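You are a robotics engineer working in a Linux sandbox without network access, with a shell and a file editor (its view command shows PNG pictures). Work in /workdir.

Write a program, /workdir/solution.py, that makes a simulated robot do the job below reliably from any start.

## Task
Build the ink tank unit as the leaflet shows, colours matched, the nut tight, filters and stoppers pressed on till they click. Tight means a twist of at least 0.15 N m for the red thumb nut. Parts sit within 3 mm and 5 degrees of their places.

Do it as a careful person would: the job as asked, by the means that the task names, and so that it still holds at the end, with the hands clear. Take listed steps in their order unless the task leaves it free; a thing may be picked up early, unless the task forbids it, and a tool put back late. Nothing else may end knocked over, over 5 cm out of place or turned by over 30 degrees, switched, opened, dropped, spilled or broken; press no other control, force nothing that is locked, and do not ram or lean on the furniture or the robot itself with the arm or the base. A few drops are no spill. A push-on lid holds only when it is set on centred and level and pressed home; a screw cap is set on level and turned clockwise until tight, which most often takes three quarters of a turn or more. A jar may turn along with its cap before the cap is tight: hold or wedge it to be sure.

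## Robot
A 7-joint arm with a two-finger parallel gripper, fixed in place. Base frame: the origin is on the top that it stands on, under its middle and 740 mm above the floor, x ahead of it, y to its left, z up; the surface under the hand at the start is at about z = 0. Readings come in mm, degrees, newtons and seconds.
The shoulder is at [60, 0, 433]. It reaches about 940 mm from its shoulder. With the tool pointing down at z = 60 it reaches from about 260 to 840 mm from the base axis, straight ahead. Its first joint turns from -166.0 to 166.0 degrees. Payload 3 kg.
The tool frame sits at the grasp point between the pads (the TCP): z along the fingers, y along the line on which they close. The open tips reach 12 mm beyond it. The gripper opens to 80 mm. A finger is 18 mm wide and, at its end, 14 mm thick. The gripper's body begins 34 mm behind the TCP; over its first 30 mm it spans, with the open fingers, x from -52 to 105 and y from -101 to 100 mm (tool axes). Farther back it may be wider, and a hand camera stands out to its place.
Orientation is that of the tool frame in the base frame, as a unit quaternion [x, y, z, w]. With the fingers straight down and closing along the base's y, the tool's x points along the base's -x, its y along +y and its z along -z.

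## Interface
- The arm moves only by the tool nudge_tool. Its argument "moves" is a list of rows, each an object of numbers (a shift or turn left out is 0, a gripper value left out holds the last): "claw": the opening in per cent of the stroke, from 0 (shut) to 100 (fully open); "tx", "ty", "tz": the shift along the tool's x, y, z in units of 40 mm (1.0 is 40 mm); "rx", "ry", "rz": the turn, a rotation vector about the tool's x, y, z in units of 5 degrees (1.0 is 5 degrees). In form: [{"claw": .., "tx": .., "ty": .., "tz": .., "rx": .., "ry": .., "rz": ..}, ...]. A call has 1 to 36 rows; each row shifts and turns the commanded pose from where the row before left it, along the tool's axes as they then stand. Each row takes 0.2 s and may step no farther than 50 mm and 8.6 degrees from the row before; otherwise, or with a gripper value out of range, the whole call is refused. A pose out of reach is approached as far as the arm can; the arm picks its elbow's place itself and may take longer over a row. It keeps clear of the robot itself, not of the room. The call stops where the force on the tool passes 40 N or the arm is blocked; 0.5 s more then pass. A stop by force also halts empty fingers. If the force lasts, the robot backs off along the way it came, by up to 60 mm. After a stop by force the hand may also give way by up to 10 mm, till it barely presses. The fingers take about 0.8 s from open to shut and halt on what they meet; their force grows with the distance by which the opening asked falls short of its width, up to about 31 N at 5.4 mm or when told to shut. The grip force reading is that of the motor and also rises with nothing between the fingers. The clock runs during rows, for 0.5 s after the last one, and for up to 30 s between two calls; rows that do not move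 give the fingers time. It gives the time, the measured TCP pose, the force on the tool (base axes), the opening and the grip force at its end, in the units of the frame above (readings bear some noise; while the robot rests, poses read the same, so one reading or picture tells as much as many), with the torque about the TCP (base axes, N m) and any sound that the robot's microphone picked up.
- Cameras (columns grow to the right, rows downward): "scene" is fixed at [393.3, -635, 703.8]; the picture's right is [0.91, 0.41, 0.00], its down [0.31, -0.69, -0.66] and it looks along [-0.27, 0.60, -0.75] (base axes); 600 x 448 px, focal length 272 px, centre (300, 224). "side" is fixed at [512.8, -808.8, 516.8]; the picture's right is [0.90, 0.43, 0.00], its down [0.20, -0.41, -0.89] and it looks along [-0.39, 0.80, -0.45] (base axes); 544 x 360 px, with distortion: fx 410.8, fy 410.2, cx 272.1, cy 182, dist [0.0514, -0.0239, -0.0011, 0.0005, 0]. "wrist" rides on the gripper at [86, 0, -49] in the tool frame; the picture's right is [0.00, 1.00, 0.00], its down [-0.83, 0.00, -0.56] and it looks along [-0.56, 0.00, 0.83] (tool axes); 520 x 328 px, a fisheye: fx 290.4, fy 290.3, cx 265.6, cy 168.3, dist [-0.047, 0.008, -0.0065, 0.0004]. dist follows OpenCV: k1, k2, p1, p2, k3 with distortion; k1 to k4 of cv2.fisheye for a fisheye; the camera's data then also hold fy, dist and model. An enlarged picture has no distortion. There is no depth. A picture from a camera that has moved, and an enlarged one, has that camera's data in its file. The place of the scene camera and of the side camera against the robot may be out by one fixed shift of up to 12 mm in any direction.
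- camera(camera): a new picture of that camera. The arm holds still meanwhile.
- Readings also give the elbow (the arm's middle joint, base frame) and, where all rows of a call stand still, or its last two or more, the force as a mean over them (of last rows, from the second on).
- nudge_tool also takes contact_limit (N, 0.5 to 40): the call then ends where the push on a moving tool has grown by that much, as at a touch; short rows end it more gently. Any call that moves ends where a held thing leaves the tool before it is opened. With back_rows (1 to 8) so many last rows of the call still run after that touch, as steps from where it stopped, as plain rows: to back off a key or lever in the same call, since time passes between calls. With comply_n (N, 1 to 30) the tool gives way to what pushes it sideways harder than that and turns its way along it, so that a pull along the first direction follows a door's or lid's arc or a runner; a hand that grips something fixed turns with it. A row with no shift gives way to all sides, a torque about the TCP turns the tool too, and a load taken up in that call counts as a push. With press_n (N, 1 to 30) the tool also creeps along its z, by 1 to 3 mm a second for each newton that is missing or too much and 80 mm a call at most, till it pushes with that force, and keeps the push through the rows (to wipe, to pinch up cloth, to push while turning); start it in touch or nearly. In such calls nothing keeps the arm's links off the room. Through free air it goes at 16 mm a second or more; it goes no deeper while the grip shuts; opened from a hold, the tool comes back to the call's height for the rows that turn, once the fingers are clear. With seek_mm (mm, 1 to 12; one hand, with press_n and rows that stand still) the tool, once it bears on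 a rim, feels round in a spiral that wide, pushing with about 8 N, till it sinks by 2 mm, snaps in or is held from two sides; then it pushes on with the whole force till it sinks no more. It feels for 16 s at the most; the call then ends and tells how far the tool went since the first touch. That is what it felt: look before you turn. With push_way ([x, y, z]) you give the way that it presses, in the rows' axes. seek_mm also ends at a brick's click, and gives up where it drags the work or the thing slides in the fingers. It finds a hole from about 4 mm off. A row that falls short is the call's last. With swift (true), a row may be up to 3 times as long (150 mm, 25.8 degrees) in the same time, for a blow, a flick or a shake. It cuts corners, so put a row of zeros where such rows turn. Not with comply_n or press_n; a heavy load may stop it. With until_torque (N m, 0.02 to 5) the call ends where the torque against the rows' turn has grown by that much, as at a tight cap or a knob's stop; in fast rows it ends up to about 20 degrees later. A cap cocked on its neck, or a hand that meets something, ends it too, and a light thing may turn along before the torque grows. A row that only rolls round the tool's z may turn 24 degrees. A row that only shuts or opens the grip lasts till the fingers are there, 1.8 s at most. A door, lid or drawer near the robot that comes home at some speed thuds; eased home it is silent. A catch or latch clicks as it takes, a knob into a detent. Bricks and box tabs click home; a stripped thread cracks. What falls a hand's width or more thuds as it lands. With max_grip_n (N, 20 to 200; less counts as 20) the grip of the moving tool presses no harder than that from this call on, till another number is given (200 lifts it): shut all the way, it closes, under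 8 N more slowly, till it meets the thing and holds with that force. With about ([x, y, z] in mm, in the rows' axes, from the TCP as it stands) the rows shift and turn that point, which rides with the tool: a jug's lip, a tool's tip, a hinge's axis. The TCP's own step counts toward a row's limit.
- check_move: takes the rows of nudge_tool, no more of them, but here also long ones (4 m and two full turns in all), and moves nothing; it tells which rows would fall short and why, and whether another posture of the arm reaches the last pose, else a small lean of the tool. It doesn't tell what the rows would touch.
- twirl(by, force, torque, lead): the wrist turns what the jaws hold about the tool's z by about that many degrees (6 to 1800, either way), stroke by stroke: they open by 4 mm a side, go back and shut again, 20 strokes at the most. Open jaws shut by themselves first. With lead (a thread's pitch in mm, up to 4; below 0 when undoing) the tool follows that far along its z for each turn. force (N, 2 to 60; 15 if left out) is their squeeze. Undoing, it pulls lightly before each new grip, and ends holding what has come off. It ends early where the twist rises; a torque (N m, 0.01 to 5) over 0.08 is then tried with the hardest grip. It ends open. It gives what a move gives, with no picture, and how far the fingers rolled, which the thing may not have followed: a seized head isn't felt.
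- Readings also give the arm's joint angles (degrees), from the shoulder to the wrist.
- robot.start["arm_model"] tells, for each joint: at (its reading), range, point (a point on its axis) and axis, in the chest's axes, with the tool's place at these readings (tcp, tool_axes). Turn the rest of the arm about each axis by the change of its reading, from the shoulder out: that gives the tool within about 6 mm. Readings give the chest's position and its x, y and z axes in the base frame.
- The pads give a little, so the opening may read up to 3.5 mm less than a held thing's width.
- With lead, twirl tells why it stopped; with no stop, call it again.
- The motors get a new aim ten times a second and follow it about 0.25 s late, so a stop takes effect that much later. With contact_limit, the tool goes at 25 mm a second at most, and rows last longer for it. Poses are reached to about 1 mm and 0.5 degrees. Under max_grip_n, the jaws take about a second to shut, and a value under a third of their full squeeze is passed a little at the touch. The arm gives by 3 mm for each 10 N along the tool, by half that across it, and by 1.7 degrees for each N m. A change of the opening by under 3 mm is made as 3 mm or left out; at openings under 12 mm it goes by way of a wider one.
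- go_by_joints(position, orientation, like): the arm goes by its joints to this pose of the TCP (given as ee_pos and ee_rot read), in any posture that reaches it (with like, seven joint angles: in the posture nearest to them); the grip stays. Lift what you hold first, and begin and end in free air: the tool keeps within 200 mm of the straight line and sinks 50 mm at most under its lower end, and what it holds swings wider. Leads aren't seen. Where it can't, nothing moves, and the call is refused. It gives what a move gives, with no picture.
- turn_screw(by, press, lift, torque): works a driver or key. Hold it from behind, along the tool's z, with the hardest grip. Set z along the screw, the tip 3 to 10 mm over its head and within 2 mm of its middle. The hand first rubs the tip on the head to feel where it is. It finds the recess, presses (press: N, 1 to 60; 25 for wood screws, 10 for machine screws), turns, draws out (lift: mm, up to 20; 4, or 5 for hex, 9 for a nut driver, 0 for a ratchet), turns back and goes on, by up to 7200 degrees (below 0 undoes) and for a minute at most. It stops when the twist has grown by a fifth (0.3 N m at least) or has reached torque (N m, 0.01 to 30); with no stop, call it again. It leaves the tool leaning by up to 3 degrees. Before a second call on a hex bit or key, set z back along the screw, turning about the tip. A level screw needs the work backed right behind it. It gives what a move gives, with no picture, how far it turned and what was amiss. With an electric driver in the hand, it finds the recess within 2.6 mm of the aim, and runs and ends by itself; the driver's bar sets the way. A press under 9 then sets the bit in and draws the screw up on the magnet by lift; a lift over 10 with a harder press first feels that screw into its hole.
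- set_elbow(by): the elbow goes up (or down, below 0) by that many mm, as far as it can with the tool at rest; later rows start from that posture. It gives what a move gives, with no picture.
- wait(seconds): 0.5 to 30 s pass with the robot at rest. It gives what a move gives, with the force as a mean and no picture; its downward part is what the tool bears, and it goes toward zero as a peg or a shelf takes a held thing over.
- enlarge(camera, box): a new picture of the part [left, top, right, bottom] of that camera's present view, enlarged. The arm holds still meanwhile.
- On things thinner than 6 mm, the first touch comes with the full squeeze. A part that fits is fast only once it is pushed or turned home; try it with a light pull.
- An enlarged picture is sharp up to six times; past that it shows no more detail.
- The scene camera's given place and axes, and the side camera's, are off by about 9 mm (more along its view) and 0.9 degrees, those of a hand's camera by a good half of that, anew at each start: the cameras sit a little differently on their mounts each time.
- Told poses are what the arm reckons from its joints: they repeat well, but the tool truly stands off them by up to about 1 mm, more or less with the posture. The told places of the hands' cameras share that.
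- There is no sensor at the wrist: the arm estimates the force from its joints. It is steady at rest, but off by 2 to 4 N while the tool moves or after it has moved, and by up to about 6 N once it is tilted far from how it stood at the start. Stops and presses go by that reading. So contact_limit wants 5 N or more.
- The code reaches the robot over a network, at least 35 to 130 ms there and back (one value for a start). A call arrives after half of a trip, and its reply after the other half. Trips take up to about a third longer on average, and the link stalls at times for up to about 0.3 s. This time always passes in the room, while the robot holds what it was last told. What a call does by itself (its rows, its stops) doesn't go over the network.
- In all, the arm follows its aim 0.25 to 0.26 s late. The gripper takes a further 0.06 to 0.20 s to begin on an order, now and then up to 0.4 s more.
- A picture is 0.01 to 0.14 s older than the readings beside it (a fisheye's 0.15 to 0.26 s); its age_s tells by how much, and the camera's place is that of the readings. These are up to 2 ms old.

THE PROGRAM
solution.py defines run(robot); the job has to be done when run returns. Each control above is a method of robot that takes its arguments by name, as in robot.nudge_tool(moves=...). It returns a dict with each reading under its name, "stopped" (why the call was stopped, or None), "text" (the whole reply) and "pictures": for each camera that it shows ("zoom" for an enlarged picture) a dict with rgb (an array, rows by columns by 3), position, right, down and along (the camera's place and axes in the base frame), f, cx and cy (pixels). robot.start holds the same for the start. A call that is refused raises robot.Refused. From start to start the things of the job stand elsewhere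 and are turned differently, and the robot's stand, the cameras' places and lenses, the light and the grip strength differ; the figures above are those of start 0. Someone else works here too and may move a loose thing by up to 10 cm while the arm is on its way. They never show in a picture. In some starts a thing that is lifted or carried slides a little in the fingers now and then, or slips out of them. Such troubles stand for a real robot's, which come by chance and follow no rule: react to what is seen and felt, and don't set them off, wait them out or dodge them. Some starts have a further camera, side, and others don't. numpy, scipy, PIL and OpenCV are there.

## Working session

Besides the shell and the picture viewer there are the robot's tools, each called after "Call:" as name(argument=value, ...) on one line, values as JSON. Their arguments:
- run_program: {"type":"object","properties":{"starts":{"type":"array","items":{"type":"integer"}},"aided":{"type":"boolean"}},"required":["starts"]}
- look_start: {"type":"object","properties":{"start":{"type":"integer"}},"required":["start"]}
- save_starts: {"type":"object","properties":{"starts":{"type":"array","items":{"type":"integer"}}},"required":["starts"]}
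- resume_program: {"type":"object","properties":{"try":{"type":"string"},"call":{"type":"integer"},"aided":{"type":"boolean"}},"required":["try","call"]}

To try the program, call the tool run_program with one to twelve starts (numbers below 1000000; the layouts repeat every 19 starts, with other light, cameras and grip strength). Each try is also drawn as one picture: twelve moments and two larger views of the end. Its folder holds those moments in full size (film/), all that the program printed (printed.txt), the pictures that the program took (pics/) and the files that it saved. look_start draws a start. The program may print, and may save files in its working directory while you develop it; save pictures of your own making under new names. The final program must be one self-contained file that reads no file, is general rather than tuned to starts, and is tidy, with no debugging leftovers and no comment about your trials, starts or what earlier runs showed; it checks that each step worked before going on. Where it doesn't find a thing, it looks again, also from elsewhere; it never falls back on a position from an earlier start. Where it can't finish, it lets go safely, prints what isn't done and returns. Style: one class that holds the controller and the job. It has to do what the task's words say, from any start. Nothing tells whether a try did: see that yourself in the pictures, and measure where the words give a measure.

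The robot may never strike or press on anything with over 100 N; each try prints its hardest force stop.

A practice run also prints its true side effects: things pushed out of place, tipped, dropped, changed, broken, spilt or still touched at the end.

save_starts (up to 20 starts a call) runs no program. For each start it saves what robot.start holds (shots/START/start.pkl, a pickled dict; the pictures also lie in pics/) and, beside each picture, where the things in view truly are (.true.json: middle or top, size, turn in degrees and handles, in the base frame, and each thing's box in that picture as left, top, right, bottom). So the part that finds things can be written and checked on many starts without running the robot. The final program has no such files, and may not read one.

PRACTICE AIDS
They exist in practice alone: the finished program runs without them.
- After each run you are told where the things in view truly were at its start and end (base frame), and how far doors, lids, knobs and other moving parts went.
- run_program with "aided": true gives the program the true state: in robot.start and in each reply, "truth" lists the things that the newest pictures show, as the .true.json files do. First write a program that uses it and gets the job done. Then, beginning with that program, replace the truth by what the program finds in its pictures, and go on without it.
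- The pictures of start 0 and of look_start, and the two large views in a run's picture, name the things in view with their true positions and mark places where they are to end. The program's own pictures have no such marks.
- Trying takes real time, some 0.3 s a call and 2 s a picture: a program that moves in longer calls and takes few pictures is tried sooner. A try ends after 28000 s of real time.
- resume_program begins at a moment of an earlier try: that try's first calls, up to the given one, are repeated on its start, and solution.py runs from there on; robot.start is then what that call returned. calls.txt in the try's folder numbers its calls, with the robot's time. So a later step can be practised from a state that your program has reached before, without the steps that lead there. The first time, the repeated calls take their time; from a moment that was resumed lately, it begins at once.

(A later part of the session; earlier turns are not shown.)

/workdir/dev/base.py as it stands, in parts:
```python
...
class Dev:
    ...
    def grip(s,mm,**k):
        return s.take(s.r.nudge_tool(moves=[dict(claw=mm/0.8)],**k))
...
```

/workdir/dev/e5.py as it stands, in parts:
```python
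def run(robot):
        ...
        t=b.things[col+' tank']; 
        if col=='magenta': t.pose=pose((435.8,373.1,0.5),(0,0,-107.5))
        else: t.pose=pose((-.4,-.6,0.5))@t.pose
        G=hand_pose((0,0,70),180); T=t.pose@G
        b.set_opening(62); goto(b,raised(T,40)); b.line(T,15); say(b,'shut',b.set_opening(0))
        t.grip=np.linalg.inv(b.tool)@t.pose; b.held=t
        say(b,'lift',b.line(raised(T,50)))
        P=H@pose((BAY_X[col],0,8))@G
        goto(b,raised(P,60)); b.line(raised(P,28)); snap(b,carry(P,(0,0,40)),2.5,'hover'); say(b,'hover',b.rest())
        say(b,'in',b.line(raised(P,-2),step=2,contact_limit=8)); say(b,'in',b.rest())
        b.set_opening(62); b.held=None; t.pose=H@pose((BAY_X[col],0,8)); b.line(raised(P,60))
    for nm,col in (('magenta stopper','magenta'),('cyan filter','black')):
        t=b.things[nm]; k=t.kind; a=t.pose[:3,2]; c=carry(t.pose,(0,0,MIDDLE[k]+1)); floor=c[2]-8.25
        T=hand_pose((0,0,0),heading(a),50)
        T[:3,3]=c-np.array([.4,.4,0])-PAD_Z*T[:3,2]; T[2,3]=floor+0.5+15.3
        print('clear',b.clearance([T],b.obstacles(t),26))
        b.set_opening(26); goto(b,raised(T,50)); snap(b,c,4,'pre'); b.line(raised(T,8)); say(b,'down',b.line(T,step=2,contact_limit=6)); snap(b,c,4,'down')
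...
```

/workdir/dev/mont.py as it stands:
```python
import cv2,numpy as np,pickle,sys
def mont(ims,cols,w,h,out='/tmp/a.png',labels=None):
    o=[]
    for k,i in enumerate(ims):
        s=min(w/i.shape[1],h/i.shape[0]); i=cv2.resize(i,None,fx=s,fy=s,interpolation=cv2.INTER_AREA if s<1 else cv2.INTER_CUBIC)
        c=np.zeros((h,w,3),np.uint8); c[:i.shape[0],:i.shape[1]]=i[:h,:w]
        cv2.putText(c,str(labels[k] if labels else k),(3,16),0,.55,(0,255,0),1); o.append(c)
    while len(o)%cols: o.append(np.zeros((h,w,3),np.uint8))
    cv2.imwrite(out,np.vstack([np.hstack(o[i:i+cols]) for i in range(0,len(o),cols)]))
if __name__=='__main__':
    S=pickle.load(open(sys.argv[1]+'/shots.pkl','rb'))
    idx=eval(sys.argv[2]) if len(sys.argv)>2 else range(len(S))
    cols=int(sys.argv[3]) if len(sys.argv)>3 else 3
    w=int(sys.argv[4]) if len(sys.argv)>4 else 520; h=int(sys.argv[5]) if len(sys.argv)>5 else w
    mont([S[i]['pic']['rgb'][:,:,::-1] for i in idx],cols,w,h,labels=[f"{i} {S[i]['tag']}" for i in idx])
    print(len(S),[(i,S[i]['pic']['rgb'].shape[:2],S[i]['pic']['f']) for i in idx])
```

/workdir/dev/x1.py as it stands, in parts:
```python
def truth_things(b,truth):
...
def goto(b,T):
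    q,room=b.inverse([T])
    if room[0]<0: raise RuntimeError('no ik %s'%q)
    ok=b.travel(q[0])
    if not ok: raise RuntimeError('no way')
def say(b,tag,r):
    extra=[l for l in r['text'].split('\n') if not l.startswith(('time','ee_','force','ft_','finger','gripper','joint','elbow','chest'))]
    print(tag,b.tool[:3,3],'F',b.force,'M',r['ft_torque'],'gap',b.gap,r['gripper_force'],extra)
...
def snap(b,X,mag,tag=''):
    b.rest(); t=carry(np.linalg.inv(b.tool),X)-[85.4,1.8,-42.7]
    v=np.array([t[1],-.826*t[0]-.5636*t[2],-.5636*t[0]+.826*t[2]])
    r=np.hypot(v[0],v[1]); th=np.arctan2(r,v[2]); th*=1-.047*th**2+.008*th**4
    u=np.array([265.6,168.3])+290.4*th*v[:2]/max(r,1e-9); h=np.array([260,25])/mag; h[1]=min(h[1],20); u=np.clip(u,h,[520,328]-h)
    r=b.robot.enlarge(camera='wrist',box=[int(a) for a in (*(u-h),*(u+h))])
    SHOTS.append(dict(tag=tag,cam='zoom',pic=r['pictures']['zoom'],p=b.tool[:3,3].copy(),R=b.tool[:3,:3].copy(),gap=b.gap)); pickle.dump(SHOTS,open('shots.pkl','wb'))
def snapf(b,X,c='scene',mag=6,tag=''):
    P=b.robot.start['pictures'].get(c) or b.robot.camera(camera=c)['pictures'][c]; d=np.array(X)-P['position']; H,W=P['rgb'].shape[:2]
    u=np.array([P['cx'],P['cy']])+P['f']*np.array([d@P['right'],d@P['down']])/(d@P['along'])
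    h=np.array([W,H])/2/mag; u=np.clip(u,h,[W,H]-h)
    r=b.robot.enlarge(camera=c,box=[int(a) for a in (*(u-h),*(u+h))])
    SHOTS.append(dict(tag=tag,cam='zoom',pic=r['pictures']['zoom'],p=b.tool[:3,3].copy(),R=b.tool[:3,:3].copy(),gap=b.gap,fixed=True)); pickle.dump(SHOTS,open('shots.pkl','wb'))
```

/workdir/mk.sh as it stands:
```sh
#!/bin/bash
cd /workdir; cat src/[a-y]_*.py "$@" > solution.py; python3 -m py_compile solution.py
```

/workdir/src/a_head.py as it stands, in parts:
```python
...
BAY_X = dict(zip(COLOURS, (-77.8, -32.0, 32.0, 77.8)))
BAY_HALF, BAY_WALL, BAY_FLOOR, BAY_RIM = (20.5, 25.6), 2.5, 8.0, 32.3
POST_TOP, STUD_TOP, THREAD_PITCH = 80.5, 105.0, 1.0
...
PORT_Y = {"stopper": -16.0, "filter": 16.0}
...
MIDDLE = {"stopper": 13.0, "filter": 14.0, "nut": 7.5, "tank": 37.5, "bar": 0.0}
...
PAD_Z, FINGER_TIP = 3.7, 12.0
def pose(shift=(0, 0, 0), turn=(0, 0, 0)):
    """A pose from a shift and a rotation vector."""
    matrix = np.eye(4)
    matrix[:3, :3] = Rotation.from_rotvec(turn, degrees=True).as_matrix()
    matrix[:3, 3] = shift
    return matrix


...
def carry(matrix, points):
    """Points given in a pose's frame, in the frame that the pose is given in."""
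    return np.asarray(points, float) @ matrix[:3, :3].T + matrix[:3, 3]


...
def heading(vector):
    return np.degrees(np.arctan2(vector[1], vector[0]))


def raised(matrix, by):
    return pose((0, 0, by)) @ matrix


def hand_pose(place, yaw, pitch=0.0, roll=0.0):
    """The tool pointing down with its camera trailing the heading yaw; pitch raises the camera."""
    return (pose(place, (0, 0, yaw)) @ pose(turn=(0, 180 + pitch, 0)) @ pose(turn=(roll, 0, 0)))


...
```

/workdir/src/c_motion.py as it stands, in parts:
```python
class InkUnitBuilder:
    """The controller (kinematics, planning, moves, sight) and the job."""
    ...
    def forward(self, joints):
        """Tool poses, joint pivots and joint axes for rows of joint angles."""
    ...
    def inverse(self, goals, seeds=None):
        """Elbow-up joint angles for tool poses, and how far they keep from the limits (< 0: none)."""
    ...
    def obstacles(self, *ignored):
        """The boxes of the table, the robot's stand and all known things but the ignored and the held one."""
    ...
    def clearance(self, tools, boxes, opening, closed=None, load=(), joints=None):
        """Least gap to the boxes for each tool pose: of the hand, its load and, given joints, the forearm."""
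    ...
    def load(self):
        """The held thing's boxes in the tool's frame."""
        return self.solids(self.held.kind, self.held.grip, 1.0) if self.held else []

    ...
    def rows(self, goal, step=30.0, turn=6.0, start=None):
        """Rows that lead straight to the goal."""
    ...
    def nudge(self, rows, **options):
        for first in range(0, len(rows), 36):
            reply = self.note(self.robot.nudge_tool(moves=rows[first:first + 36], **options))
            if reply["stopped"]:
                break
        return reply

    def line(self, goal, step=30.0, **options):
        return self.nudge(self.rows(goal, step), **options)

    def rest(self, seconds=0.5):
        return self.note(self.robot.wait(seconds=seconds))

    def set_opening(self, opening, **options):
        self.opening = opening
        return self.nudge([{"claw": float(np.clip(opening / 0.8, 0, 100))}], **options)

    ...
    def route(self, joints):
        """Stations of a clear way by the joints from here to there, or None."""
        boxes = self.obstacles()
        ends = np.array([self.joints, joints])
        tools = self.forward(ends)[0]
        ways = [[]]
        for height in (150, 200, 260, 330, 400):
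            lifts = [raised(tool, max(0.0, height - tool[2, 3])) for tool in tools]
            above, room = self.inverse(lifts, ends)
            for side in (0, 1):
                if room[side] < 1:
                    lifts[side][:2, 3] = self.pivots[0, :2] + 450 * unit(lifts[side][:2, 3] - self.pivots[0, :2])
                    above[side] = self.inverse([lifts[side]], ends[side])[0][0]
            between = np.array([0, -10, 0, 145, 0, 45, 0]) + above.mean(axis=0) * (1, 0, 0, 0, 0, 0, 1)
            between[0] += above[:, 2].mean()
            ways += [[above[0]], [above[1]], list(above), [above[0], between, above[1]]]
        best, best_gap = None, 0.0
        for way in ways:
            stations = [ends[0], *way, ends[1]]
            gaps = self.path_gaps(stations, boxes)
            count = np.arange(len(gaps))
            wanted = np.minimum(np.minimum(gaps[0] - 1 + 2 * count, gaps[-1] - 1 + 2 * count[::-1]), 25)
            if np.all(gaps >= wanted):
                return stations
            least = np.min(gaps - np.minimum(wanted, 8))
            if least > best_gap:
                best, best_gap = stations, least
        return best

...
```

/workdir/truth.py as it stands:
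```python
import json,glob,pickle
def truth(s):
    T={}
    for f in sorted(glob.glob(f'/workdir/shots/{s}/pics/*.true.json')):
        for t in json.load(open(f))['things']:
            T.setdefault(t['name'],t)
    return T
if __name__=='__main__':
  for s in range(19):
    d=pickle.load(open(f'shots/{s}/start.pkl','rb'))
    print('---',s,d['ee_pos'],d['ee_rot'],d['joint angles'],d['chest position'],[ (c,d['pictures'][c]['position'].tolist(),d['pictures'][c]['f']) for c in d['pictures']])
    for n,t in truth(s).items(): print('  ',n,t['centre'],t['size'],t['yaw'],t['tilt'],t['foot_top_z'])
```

View /workdir/start0/pics/000_scene.png

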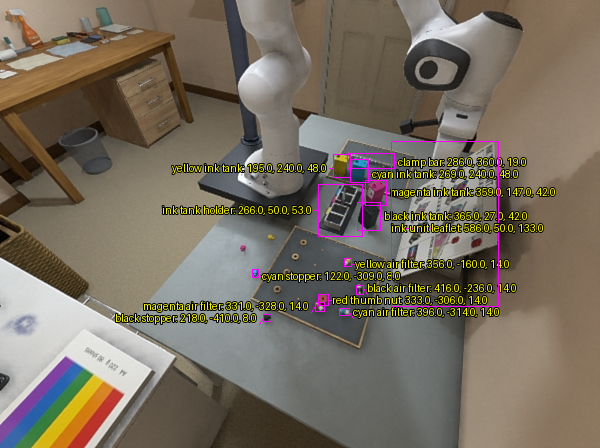

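```bash
cd /workdir && cat dev/base.py; cat > /tmp/t.py <<'EOF'
import sys,pickle
sys.path.insert(0,'/workdir')
exec(open('/workdir/src/a_head.py').read()+open('/workdir/src/c_motion.py').read()+open('/workdir/dev/x1.py').read())
from truth import truth
class R: pass
r=R(); r.start=pickle.load(open('/workdir/shots/4/start.pkl','rb'))
b=InkUnitBuilder(r); truth_things(b,list(truth(4).values()))
H=pose((399.5,265.6,0.5),(0,0,0.2))
t=b.things['magenta tank']; t.pose=pose((435.8,373.1,0.5),(0,0,-107.5))
G=hand_pose((0,0,70),180); T=t.pose@G
t.grip=np.linalg.inv(T)@t.pose; b.held=t; b.gap=49; b.opening=0
q,room=b.inverse([raised(T,50)]); b.joints=q[0]; print(q,room)
P=H@pose((BAY_X['magenta'],0,8))@G
q,room=b.inverse([raised(P,60)]); print(q,room)
for J in (b.joints,q[0]):
    print(b.clearance(b.forward(J[None])[0],b.obstacles(),49,load=b.load(),joints=J[None]))
print(b.route(q[0]))
EOF
python3 /tmp/t.py
```

```text
import numpy as np, pickle, cv2, json, os, sys, time
from scipy.spatial.transform import Rotation as Rot
def Rz(a): return Rot.from_euler('z',a,degrees=True).as_matrix()
def Ry(a): return Rot.from_euler('y',a,degrees=True).as_matrix()
def Rx(a): return Rot.from_euler('x',a,degrees=True).as_matrix()
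DOWN=np.diag([-1.,1,-1])
def down(yaw,tilt=0,roll=0): return Rz(yaw)@DOWN@Ry(tilt)@Rx(roll)
class Dev:
    def __init__(s,robot):
        s.r=robot; s.take(robot.start); s.claw=s.last['finger_gap']/0.8; s.shots=[]
    def take(s,r):
        if 'ee_pos' in r:
            s.last=r; s.p=np.array(r['ee_pos'],float); s.R=Rot.from_quat(r['ee_rot']).as_matrix(); s.q=np.array(r['joint angles'])
        return r
    def rows(s,p,R,step=45,turn=8,p0=None,R0=None):
        p0=s.p if p0 is None else p0; R0=s.R if R0 is None else R0
        d=np.array(p,float)-p0; w=Rot.from_matrix(R0.T@R).as_rotvec()
        n=max(1,int(np.ceil(max(np.linalg.norm(d)/step,np.degrees(np.linalg.norm(w))/turn))))
        out=[]
        for i in range(n):
            Ri=R0@Rot.from_rotvec(w*i/n).as_matrix(); t=Ri.T@d/n/40; r=np.degrees(w)/n/5
            out.append(dict(tx=float(t[0]),ty=float(t[1]),tz=float(t[2]),rx=float(r[0]),ry=float(r[1]),rz=float(r[2])))
        return out
    def go(s,p,R=None,step=45,turn=8,say=False,**k):
        R=s.R if R is None else R
        rows=s.rows(p,R,step,turn)
        for i in range(0,len(rows),36):
            r=s.take(s.r.nudge_tool(moves=rows[i:i+36],**k))
            if r['stopped']: print('STOP',r['stopped']); break
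        e=np.degrees(Rot.from_matrix(s.R.T@R).magnitude())
        if say or np.linalg.norm(s.p-p)>1.5 or e>1: print('go',np.round(p,1),'->',s.p,'rot err %.2f'%e,'F',r['force'],'q',s.q)
        return r
    def grip(s,mm,**k):
        return s.take(s.r.nudge_tool(moves=[dict(claw=mm/0.8)],**k))
    def keep(s,r,tag):
        for c,p in r['pictures'].items():
            s.shots.append(dict(tag=tag,cam=c,pic=p,p=s.p.copy(),R=s.R.copy(),q=s.q.copy(),gap=s.last['finger_gap'],truth=r.get('truth')))
        return r
    def cam(s,c='wrist',tag=''): return s.keep(s.take(s.r.camera(camera=c)),tag)
    def zoom(s,box,c='wrist',tag=''): return s.keep(s.take(s.r.enlarge(camera=c,box=[int(round(b)) for b in box])),tag)
    def wrist_px(s,X):
        t=s.R.T@(np.array(X,float)-s.p)-[84.5,0,-48.2]
        v=np.array([t[1],-.826*t[0]-.5636*t[2],-.5636*t[0]+.826*t[2]])
        r=np.hypot(v[0],v[1]); th=np.arctan2(r,v[2]); th*=1-.047*th**2+.008*th**4
        return np.array([265.6,168.3])+290.4*th*v[:2]/max(r,1e-9)
    def zoom_at(s,X,mag=4,tag=''):
        u=s.wrist_px(X); h=np.array([260,164])/mag
        u=np.clip(u,h,[520,328]-h)
        return s.zoom([*(u-h),*(u+h)],tag=tag)
    def zoom_fixed(s,X,c='scene',mag=4,tag=''):
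        P=s.r.start['pictures'][c]; d=np.array(X)-P['position']; H,W=P['rgb'].shape[:2]
        u=np.array([P['cx'],P['cy']])+P['f']*np.array([d@P['right'],d@P['down']])/(d@P['along'])
        h=np.array([W,H])/2/mag; u=np.clip(u,h,[W,H]-h)
        return s.zoom([*(u-h),*(u+h)],c,tag)
    def look(s,X,R,dist,v=0):
        a=R@Ry(-34.3-v)@np.array([0,0,1.])
        return s.go(np.array(X)-a*dist-R@[84.5,0,-48.2],R)
    def save(s): pickle.dump(s.shots,open('shots.pkl','wb'))
[[ 44.79  31.13   0.   129.09   0.    19.78 -27.7 ]] [44.91]
[[  40.81   17.28    0.    153.09    0.01    9.63 -139.39]] [20.91]
[40.]
[5.98]
None
```

```bash
cd /workdir && python3 - <<'EOF'
s=open('src/c_motion.py').read()
s=s.replace("least = np.min(gaps - np.minimum(wanted, 8))","least = np.min(gaps - np.minimum(wanted, min(gaps[0], gaps[-1], 9) - 1.5))")
open('src/c_motion.py','w').write(s)
s=open('dev/e5.py').read()
s=s.replace("goto(b,raised(P,60)); b.line(raised(P,28))","goto(b,raised(P,115)); b.line(raised(P,28),20)")
open('dev/e5.py','w').write(s)
EOF
python3 /tmp/t.py | tail -3; ./mk.sh dev/x1.py dev/e5.py
```

```text
[40.]
[5.98]
[array([ 44.79,  31.13,   0.  , 129.09,   0.  ,  19.78, -27.7 ]), array([ 44.79,  19.58,   0.  , 131.49,   0.  ,  28.93, -27.7 ]), array([  40.81,    5.15,    0.  ,  155.05,    0.01,   19.8 , -139.39]), array([  40.81,   17.28,    0.  ,  153.09,    0.01,    9.63, -139.39])]
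```

Call:
run_program(starts=[4], aided=true)

```text
start 4: the program crashed; ended at 99 s after 73 calls; force stops 0; side effects: none; picture: runs/009_start4/film.png
truly, at the start (base frame, mm): ink tank holder middle [400.0, 266.0, 53.0], turned 0.0 degrees; cyan ink tank middle [210.0, 269.0, 48.0], turned 0.0 degrees; magenta ink tank middle [436.0, 374.0, 42.0], turned -108.0 degrees; yellow ink tank middle [210.0, 195.0, 48.0], turned 0.0 degrees; black ink tank middle [332.0, 382.0, 42.0], turned -172.0 degrees; clamp bar middle [90.0, 286.0, 19.0], turned 90.0 degrees; cyan stopper middle [746.0, 249.0, 14.0], turned 91.0 degrees; cyan air filter middle [738.0, 297.0, 15.0], turned -107.0 degrees; magenta stopper middle [603.0, 75.0, 8.0], turned 118.0 degrees; magenta air filter middle [750.0, 384.0, 15.0], turned 86.0 degrees; yellow stopper middle [684.0, 179.0, 14.0], turned -147.0 degrees; yellow air filter middle [409.0, 448.0, 9.0], turned 60.0 degrees; black stopper middle [689.0, 235.0, 14.0], turned -86.0 degrees; black air filter middle [714.0, 343.0, 15.0], turned -12.0 degrees; red thumb nut middle [638.0, 298.0, 14.0], turned 140.0 degrees; ink unit leaflet middle [400.0, 586.0, 133.0], turned 0.0 degrees
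truly, at the end (base frame, mm): ink tank holder middle [400.0, 266.0, 53.0], turned 0.0 degrees; cyan ink tank middle [210.0, 269.0, 48.0], turned 0.0 degrees; magenta ink tank middle [369.0, 266.0, 52.0], turned 0.0 degrees; yellow ink tank middle [210.0, 195.0, 48.0], turned 0.0 degrees; black ink tank middle [478.0, 266.0, 52.0], turned 0.0 degrees; clamp bar middle [90.0, 286.0, 19.0], turned 90.0 degrees; cyan stopper middle [746.0, 249.0, 14.0], turned 91.0 degrees; cyan air filter middle [738.0, 297.0, 15.0], turned -107.0 degrees; magenta stopper middle [524.0, 128.0, 8.0], turned -133.0 degrees; magenta air filter middle [750.0, 384.0, 15.0], turned 86.0 degrees; yellow stopper middle [684.0, 179.0, 14.0], turned -147.0 degrees; yellow air filter middle [409.0, 448.0, 9.0], turned 60.0 degrees; black stopper middle [689.0, 235.0, 14.0], turned -86.0 degrees; black air filter middle [714.0, 343.0, 15.0], turned -12.0 degrees; red thumb nut middle [638.0, 298.0, 14.0], turned 140.0 degrees; ink tank tray middle [110.0, 306.0, 7.0], turned 0.0 degrees
orce: [-1.56, -0.14, 0.28]']
shut [331.6 381.2  70.6] F [-0.6  1.2  0.9] M [-0.16, -0.15, 0.09] gap 49.6 31.2 ['mean force: [-0.59, 1.1, 0.98]']
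lift [331.1 380.9 120.6] F [-1.6  0.4 -0.1] M [-0.11, -0.23, -0.04] gap 49.6 30.9 []
hover [477.8 265.8 106.8] F [-0.5  1.1  1.2] M [-0.08, -0.15, -0.02] gap 49.6 31.4 ['mean force: [-0.55, 1.18, 1.25]']
in [478.6 266.1  80.7] F [-0.1  0.9  1.2] M [-0.17, -0.13, 0.1] gap 49.6 31.4 ["stopped in row 16: the force on the tool changed by as much as was asked; the commanded pose now lies on the row's line, as far along as the tool got"]
in [478.  265.6  80.8] F [0.5 0.5 1.6] M [-0.13, -0.26, 0.09] gap 49.6 30.9 ['mean force: [0.16, 0.64, 1.47]']
clear [-0.1]
down [605.7  68.6  16. ] F [-0.1 -1.5  1.8] M [-0.06, -0.04, 0.17] gap 26.3 0.0 []
shut [605.6  68.6  16. ] F [ 0.  -1.3  1.7] M [-0.06, -0.04, 0.17] gap 0.0 21.8 ['mean force: [-0.1, -1.4, 1.73]']
lift [605.9  67.5  64.5] F [ 0.8 -1.   1.8] M [0.02, 0.16, 0.28] gap 0.0 21.5 []
hover [367.9 241.3 112.1] F [-2.   0.2  1.7] M [-0.08, -0.06, 0.14] gap 0.0 21.5 ['mean force: [-1.94, 0.16, 1.67]']
z0 0.1 [368.2 241.2 108.2] F [ 1.  -1.4  4. ] M [-0.14, 0.2, 0.35] gap 0.0 21.6 []
z-1 0.1 [368.2 241.2 108.2] F [ 0.4 -1.1  6.5] M [-0.16, 0.19, 0.35] gap 0.0 21.7 []
z-2 -0.0 [368.3 241.2 108.1] F [-0.3 -1.3  9.7] M [-0.15, 0.2, 0.35] gap 0.0 22.5 []
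z-3 -0.0 [368.3 241.2 108.1] F [-1.  -1.2 12.9] M [-0.17, 0.21, 0.34] gap 0.0 21.3 []
z-4 -0.1 [368.3 241.2 108. ] F [-1.7 -1.4 16.1] M [-0.15, 0.24, 0.36] gap 0.0 22.1 []
z-5 -0.1 [368.3 241.2 108. ] F [-2.7 -1.7 19.7] M [-0.14, 0.23, 0.34] gap 0.0 22.3 []
z-6 -0.2 [368.3 241.2 107.9] F [-3.1 -1.7 22.5] M [-0.14, 0.27, 0.34] gap 0.0 22.1 []
z-7 -0.3 [368.3 241.2 107.8] F [-4.  -2.1 26.1] M [-0.12, 0.27, 0.34] gap 0.0 22.5 []
clear [-7.41]
Traceback (most recent call last):
  File "solution.py", line 400, in run
    b.set_opening(26); goto(b,raised(T,50)); snap(b,c,4,'pre'); b.line(raised(T,8)); say(b,'down',b.line(T,step=2,contact_limit=6)); snap(b,c,4,'down')
                       ~~~~^^^^^^^^^^^^^^^^
  File "solution.py", line 361, in goto
    if room[0]<0: raise RuntimeError('no ik %s'%q)
                  ^^^^^^^^^^^^^^^^^^^^^^^^^^^^^^^^
RuntimeError: no ik [[ 40.04  90.47 -26.86  25.48  -1.67 102.12 -42.68]]
```

```bash
cd /workdir && cat runs/009_start4/printed.txt | head -12; python3 dev/mont.py runs/009_start4 "range(12)" 4 400 400
```

```text
shut [435.5 373.8  71.1] F [-1.9 -0.6  2.4] M [0.13, -0.33, -0.09] gap 49.2 31.2 ['mean force: [-1.89, -0.63, 2.45]']
lift [435.5 372.2 119.9] F [-0.4  1.1 -1.6] M [-0.15, -0.18, 0.14] gap 49.2 30.9 []
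hover [367.7 265.4 106.8] F [-1.4  0.8  1.3] M [-0.11, -0.34, 0.11] gap 49.2 31.0 ['mean force: [-1.22, 0.96, 1.44]']
in [367.9 265.6  81.2] F [-2.4 -1.7  4.4] M [-0.02, -0.17, 0.13] gap 49.6 31.2 ["stopped in row 16: the force on the tool changed by as much as was asked; the commanded pose now lies on the row's line, as far along as the tool got"]
in [367.9 265.7  81.2] F [-1.7 -0.1  0.2] M [-0.02, -0.34, 0.15] gap 49.2 30.7 ['mean force: [-1.56, -0.14, 0.28]']
shut [331.6 381.2  70.6] F [-0.6  1.2  0.9] M [-0.16, -0.15, 0.09] gap 49.6 31.2 ['mean force: [-0.59, 1.1, 0.98]']
lift [331.1 380.9 120.6] F [-1.6  0.4 -0.1] M [-0.11, -0.23, -0.04] gap 49.6 30.9 []
hover [477.8 265.8 106.8] F [-0.5  1.1  1.2] M [-0.08, -0.15, -0.02] gap 49.6 31.4 ['mean force: [-0.55, 1.18, 1.25]']
in [478.6 266.1  80.7] F [-0.1  0.9  1.2] M [-0.17, -0.13, 0.1] gap 49.6 31.4 ["stopped in row 16: the force on the tool changed by as much as was asked; the commanded pose now lies on the row's line, as far along as the tool got"]
in [478.  265.6  80.8] F [0.5 0.5 1.6] M [-0.13, -0.26, 0.09] gap 49.6 30.9 ['mean force: [0.16, 0.64, 1.47]']
clear [-0.1]
down [605.7  68.6  16. ] F [-0.1 -1.5  1.8] M [-0.06, -0.04, 0.17] gap 26.3 0.0 []Traceback (most recent call last):
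  File "/workdir/dev/mont.py", line 15, in <module>
    mont([S[i]['pic']['rgb'][:,:,::-1] for i in idx],cols,w,h,labels=[f"{i} {S[i]['tag']}" for i in idx])
          ~^^^
IndexError: list index out of range
```

View /tmp/a.png

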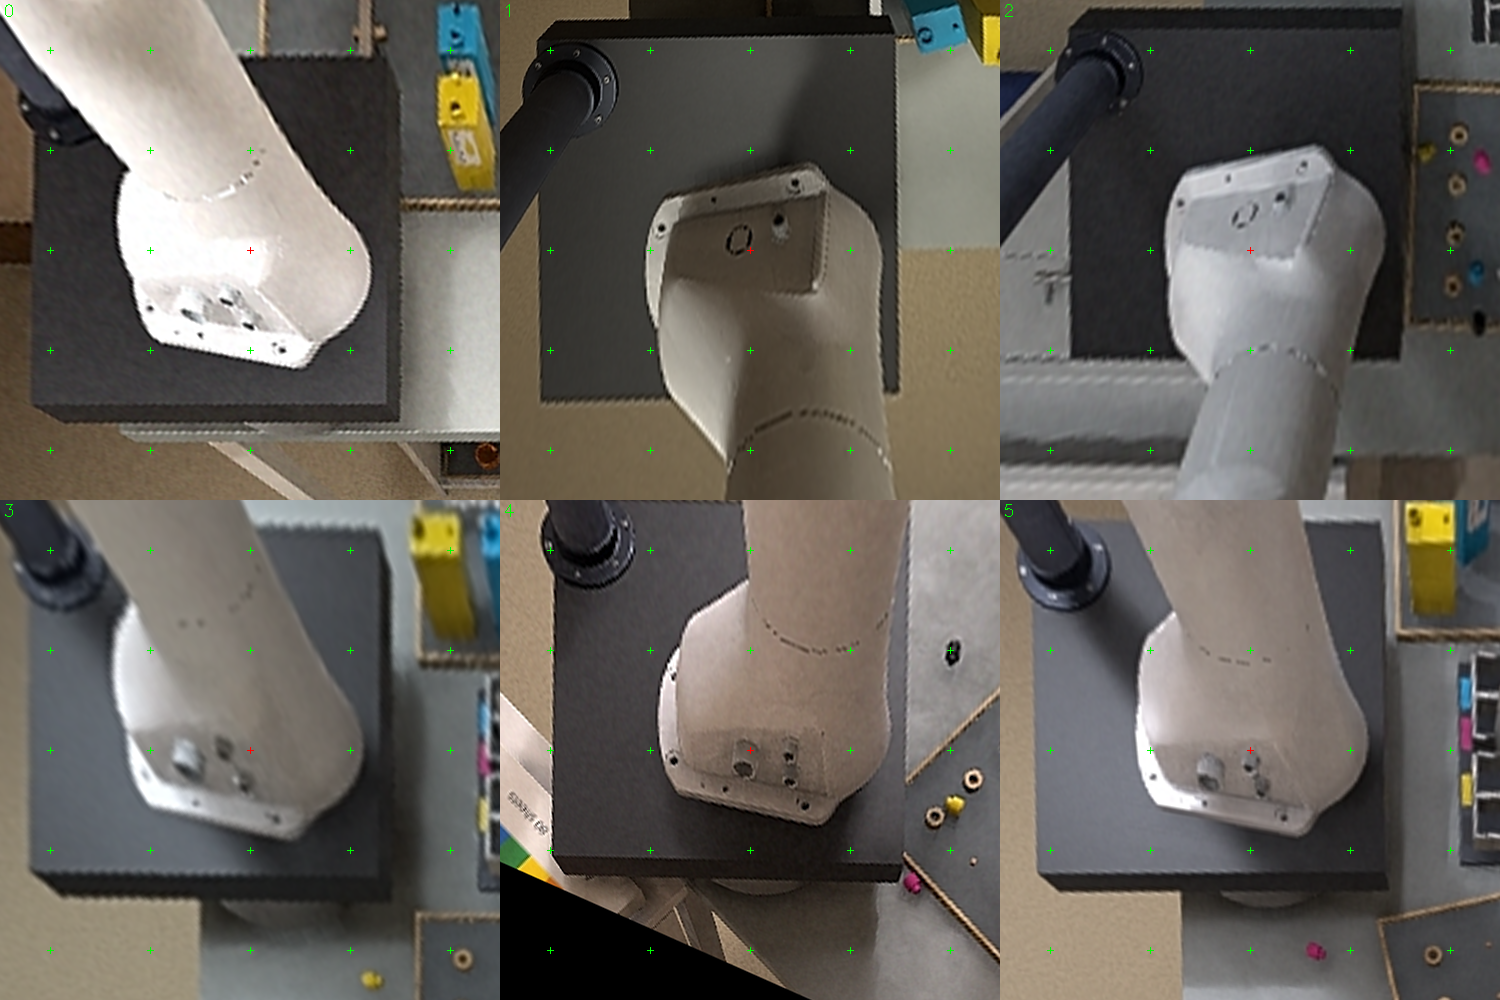

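```bash
cd /workdir && python3 dev/mont.py runs/009_start4 "range(len(S))" 4 400 400
```

```text
11 [(0, (520, 520), 687.7), (1, (520, 520), 687.7), (2, (520, 520), 1061.3), (3, (520, 520), 1033.7), (4, (520, 520), 1033.7), (5, (520, 520), 1030.9), (6, (520, 520), 1096.7), (7, (358, 544), 2521.4), (8, (520, 520), 1084.0), (9, (358, 544), 2521.4), (10, (520, 520), 1139.3)]
```

View /tmp/a.png

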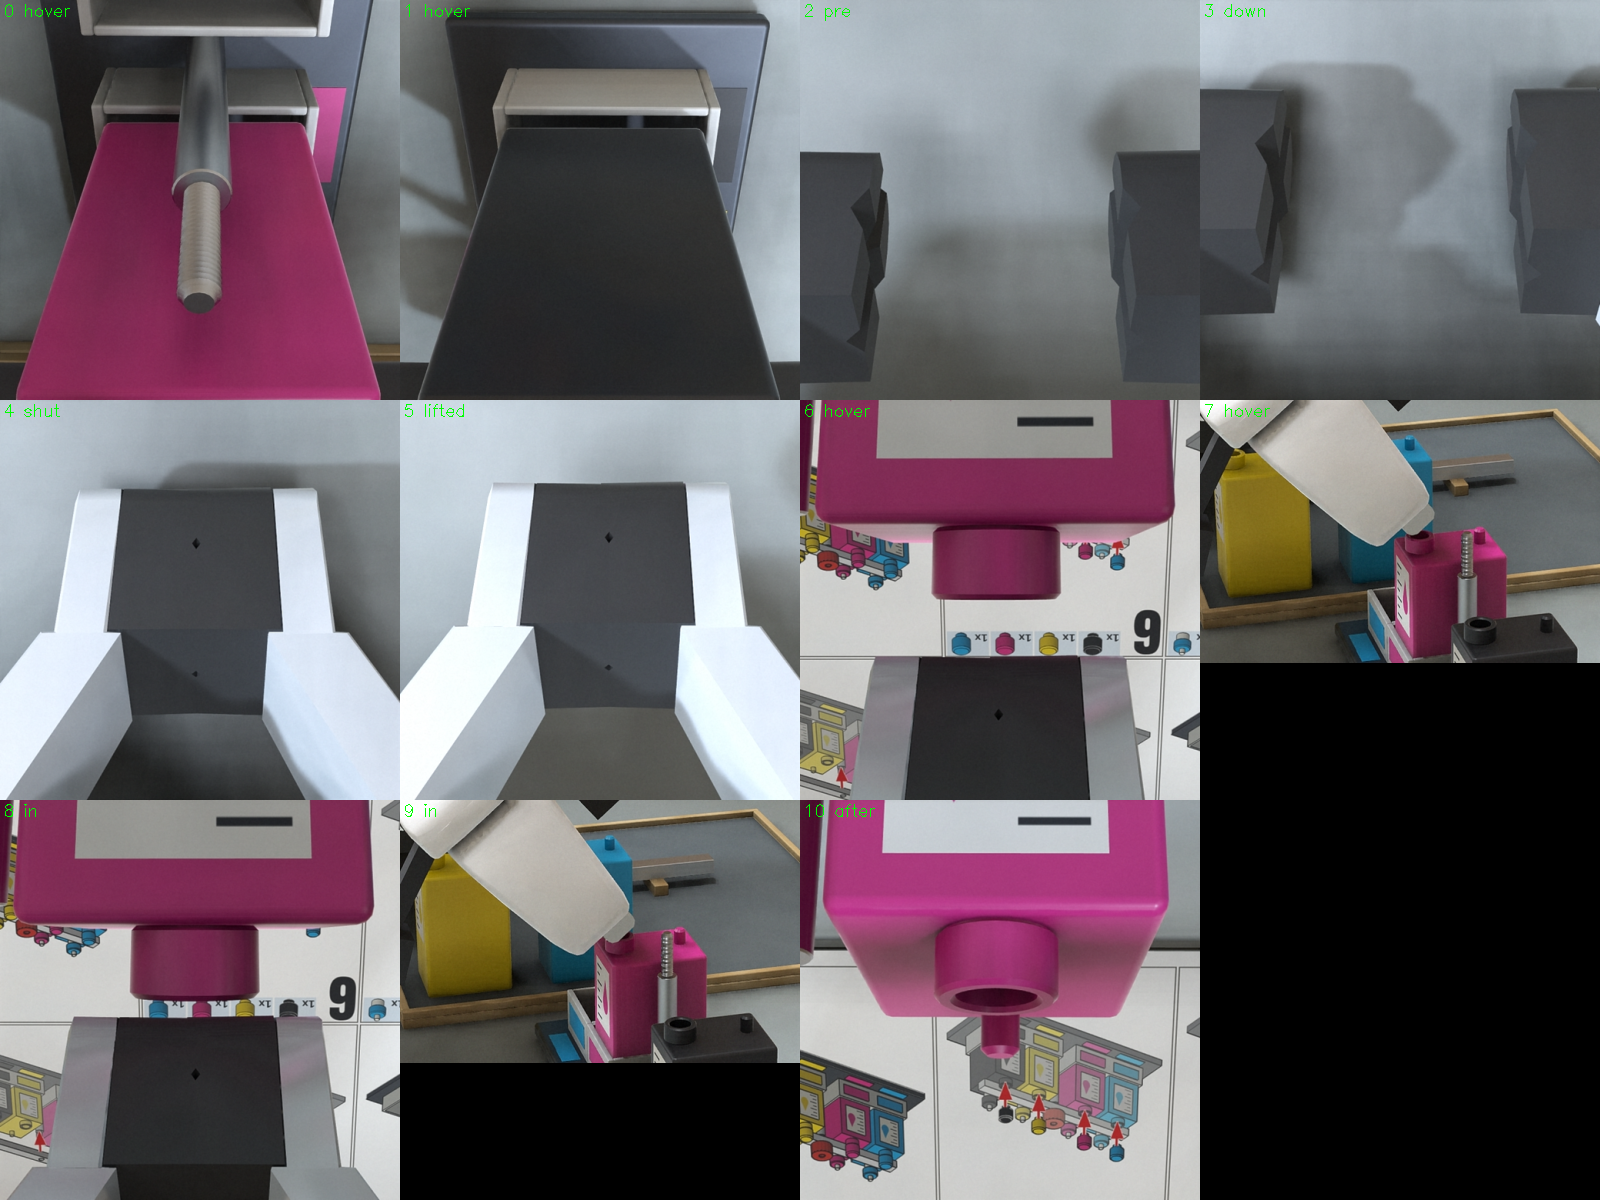

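```bash
cd /workdir && sed -i 's/(20.5, 25.6), 2.5, 8.0, 32.3/(20.5, 25.6), 2.5, 10.0, 32.3/' src/a_head.py && cat > dev/e5.py <<'EOF'
def fresh(b):
    r=b.robot.camera(camera='scene'); truth_things(b,[t for t in r['truth'] if 'tank' not in t['name']])
def run(robot):
    b=InkUnitBuilder(robot); truth_things(b,robot.start['truth']); H=pose((399.5,265.6,0.5),(0,0,0.2))
    for col in ('magenta','black'):
        t=b.things[col+' tank']; 
        if col=='magenta': t.pose=pose((435.8,373.1,0.5),(0,0,-107.5))
        else: t.pose=pose((-.4,-.6,0.5))@t.pose
        G=hand_pose((0,0,70),180); T=t.pose@G
        b.set_opening(62); goto(b,raised(T,40)); b.line(T,15); say(b,'shut',b.set_opening(0))
        t.grip=np.linalg.inv(b.tool)@t.pose; b.held=t
        say(b,'lift',b.line(raised(T,50)))
        P=H@pose((BAY_X[col],0,10))@G
        goto(b,raised(P,115)); b.line(raised(P,28),20)
        say(b,'in',b.line(raised(P,-2),step=2,contact_limit=8)); say(b,'in',b.rest())
        b.set_opening(62); b.held=None; t.pose=H@pose((BAY_X[col],0,10)); b.line(raised(P,60))
    for want,col in (('stopper','magenta'),('filter','black'),('stopper','black'),('filter','magenta')):
        fresh(b); best=None
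        for nm,t in b.things.items():
            if t.kind!=want or t.pose[2,3]>50: continue
            k=t.kind; a=t.pose[:3,2]; c=carry(t.pose,(0,0,MIDDLE[k]+2)); floor=0 if c[2]<11 else 6
            T=hand_pose((0,0,0),heading(a),50)
            T[:3,3]=c-np.array([.4,.4,0])-PAD_Z*T[:3,2]; T[2,3]=floor+0.5+15.6
            q,room=b.inverse([T,raised(T,50)]); cl=b.clearance([raised(T,4)],b.obstacles(t),26)[0]
            print(nm,room,cl)
            if room.min()>3 and cl>1 and (best is None or room.min()>best[0]): best=(room.min(),t,T,c,nm)
        if best is None: continue
        _,t,T,c,nm=best; k=t.kind; print('take',nm)
        b.set_opening(28); goto(b,raised(T,50)); snap(b,c,4,'pre'); b.line(raised(T,8)); say(b,'down',b.line(T,step=2,contact_limit=6))
        say(b,'shut',b.set_opening(0)); snap(b,c,4,'shut')
        t.grip=np.linalg.inv(b.tool)@t.pose; t.grip[1,3]=0; b.held=t
        say(b,'lift',b.line(raised(T,50))); snap(b,carry(b.tool,(0,0,4)),4,'lifted')
        port=carry(b.things[col+' tank'].pose,(0,PORT_Y[k],83))
        P=hand_pose((0,0,0),90 if k=='stopper' else 180,-40); P[:3,3]=port-P[:3,:3]@t.grip[:3,3]
        goto(b,raised(P,50)); b.line(raised(P,4)); snap(b,port,4,'hover'); snapf(b,port,'side',6,'hover'); say(b,'hover',b.rest())
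        cmd=raised(P,4)
        for z in range(0,-18,-1):
            r=b.nudge(b.rows(raised(P,z),1,start=cmd)); cmd=raised(P,z); say(b,'z%d %.1f'%(z,b.tool[2,3]-P[2,3]),r)
            if abs(b.force[2])>30: break
        snap(b,port,4,'in'); snapf(b,port,'side',6,'in')
        b.nudge(b.rows(raised(b.tool,-1),2,start=cmd)); b.set_opening(24); b.held=None; t.pose=pose(port-[0,0,6]); b.line(raised(b.tool,40)); snap(b,port,4,'after')
EOF
./mk.sh dev/x1.py dev/e5.py
```

```text
(no output)
```

Call:
run_program(starts=[4], aided=true)

```text
start 4: the program ran to its end; ended at 255 s after 222 calls; force stops 0; side effects: none; picture: runs/010_start4/film.png
truly, at the start (base frame, mm): ink tank holder middle [400.0, 266.0, 53.0], turned 0.0 degrees; cyan ink tank middle [210.0, 269.0, 48.0], turned 0.0 degrees; magenta ink tank middle [436.0, 374.0, 42.0], turned -108.0 degrees; yellow ink tank middle [210.0, 195.0, 48.0], turned 0.0 degrees; black ink tank middle [332.0, 382.0, 42.0], turned -172.0 degrees; clamp bar middle [90.0, 286.0, 19.0], turned 90.0 degrees; cyan stopper middle [746.0, 249.0, 14.0], turned 91.0 degrees; cyan air filter middle [738.0, 297.0, 15.0], turned -107.0 degrees; magenta stopper middle [603.0, 75.0, 8.0], turned 118.0 degrees; magenta air filter middle [750.0, 384.0, 15.0], turned 86.0 degrees; yellow stopper middle [684.0, 179.0, 14.0], turned -147.0 degrees; yellow air filter middle [409.0, 448.0, 9.0], turned 60.0 degrees; black stopper middle [689.0, 235.0, 14.0], turned -86.0 degrees; black air filter middle [714.0, 343.0, 15.0], turned -12.0 degrees; red thumb nut middle [638.0, 298.0, 14.0], turned 140.0 degrees; ink unit leaflet middle [400.0, 586.0, 133.0], turned 0.0 degrees
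truly, at the end (base frame, mm): ink tank holder middle [400.0, 266.0, 53.0], turned 0.0 degrees; cyan ink tank middle [210.0, 269.0, 48.0], turned 0.0 degrees; magenta ink tank middle [369.0, 266.0, 52.0], turned 0.0 degrees; yellow ink tank middle [210.0, 195.0, 48.0], turned 0.0 degrees; black ink tank middle [478.0, 265.0, 52.0], turned 0.0 degrees; clamp bar middle [90.0, 286.0, 19.0], turned 90.0 degrees; cyan stopper middle [479.0, 249.0, 96.0], turned -87.0 degrees; cyan air filter middle [738.0, 297.0, 15.0], turned -107.0 degrees; magenta stopper middle [521.0, 81.0, 8.0], turned -108.0 degrees; magenta air filter middle [750.0, 384.0, 15.0], turned 86.0 degrees; yellow stopper middle [684.0, 179.0, 14.0], turned -146.0 degrees; yellow air filter middle [409.0, 448.0, 9.0], turned 60.0 degrees; black stopper middle [689.0, 235.0, 14.0], turned -80.0 degrees; black air filter middle [714.0, 343.0, 15.0], turned -12.0 degrees; red thumb nut middle [638.0, 298.0, 14.0], turned 140.0 degrees; ink fittings tray middle [698.0, 307.0, 8.0], turned 3.0 degrees
r: 46 N', 'stops so far: 4']
z-2 -1.9 [431.9 281.  104.5] F [ 0.8 -0.1  1.7] M [0.05, -0.17, 0.11] gap 0.0 23.8 ['hardest press of base, trunk or arm so far: 46 N', 'stops so far: 4']
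z-3 -2.8 [431.8 281.2 103.6] F [ 0.7 -0.4  1.5] M [0.03, -0.12, 0.14] gap 0.0 23.9 ['hardest press of base, trunk or arm so far: 46 N', 'stops so far: 4']
z-4 -4.0 [431.9 281.  102.4] F [-0.1 -0.6  2.1] M [-0.03, -0.29, 0.09] gap 0.0 23.5 ['hardest press of base, trunk or arm so far: 46 N', 'stops so far: 4']
z-5 -5.0 [432.  281.1 101.4] F [ 0.3 -0.3  2.6] M [0.0, -0.21, 0.15] gap 0.0 23.4 ['hardest press of base, trunk or arm so far: 46 N', 'stops so far: 4']
z-6 -6.0 [431.1 281.  100.4] F [ 0.4 -0.7  1.9] M [0.07, -0.09, 0.05] gap 0.0 23.8 ['hardest press of base, trunk or arm so far: 46 N', 'stops so far: 4']
z-7 -6.9 [431.1 280.8  99.5] F [0.6 0.2 2.3] M [0.01, -0.05, 0.1] gap 0.0 23.8 ['hardest press of base, trunk or arm so far: 46 N', 'stops so far: 4']
z-8 -8.2 [431.2 280.8  98.2] F [0.7 0.9 2.6] M [-0.01, -0.05, 0.19] gap 0.0 23.4 ['hardest press of base, trunk or arm so far: 46 N', 'stops so far: 4']
z-9 -8.5 [430.8 281.7  97.9] F [0.3 0.  1.4] M [0.01, -0.1, 0.05] gap 0.0 23.5 ['hardest press of base, trunk or arm so far: 46 N', 'stops so far: 4']
z-10 -9.6 [431.3 281.3  96.8] F [0.1 1.1 1.1] M [-0.03, -0.09, 0.1] gap 0.0 23.6 ['hardest press of base, trunk or arm so far: 46 N', 'stops so far: 4']
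z-11 -10.7 [431.3 281.6  95.7] F [-0.2  0.2  1.1] M [0.01, -0.1, 0.01] gap 0.0 23.9 ['hardest press of base, trunk or arm so far: 46 N', 'stops so far: 4']
z-12 -11.6 [431.4 281.3  94.8] F [0.3 0.8 2. ] M [-0.05, -0.12, 0.03] gap 0.0 23.5 ['hardest press of base, trunk or arm so far: 46 N', 'stops so far: 4']
z-13 -12.6 [431.6 281.3  93.8] F [0.3 0.9 1.8] M [-0.08, -0.15, 0.02] gap 0.0 23.8 ['hardest press of base, trunk or arm so far: 46 N', 'stops so far: 4']
z-14 -13.8 [431.3 281.2  92.6] F [-0.4  1.2  2.8] M [-0.12, -0.24, 0.1] gap 0.0 23.7 ['hardest press of base, trunk or arm so far: 46 N', 'stops so far: 4']
z-15 -15.0 [431.6 281.2  91.4] F [0.4 0.8 2.2] M [-0.09, -0.22, 0.12] gap 0.0 24.1 ['hardest press of base, trunk or arm so far: 46 N', 'stops so far: 4']
z-16 -15.8 [430.5 280.9  90.6] F [1.5 1.5 1.5] M [-0.17, -0.08, 0.26] gap 0.0 24.1 ['hardest press of base, trunk or arm so far: 46 N', 'stops so far: 4']
z-17 -16.8 [430.6 280.9  89.6] F [1.4 0.8 1.8] M [-0.12, -0.04, 0.17] gap 0.0 23.6 ['hardest press of base, trunk or arm so far: 46 N', 'stops so far: 4']
```

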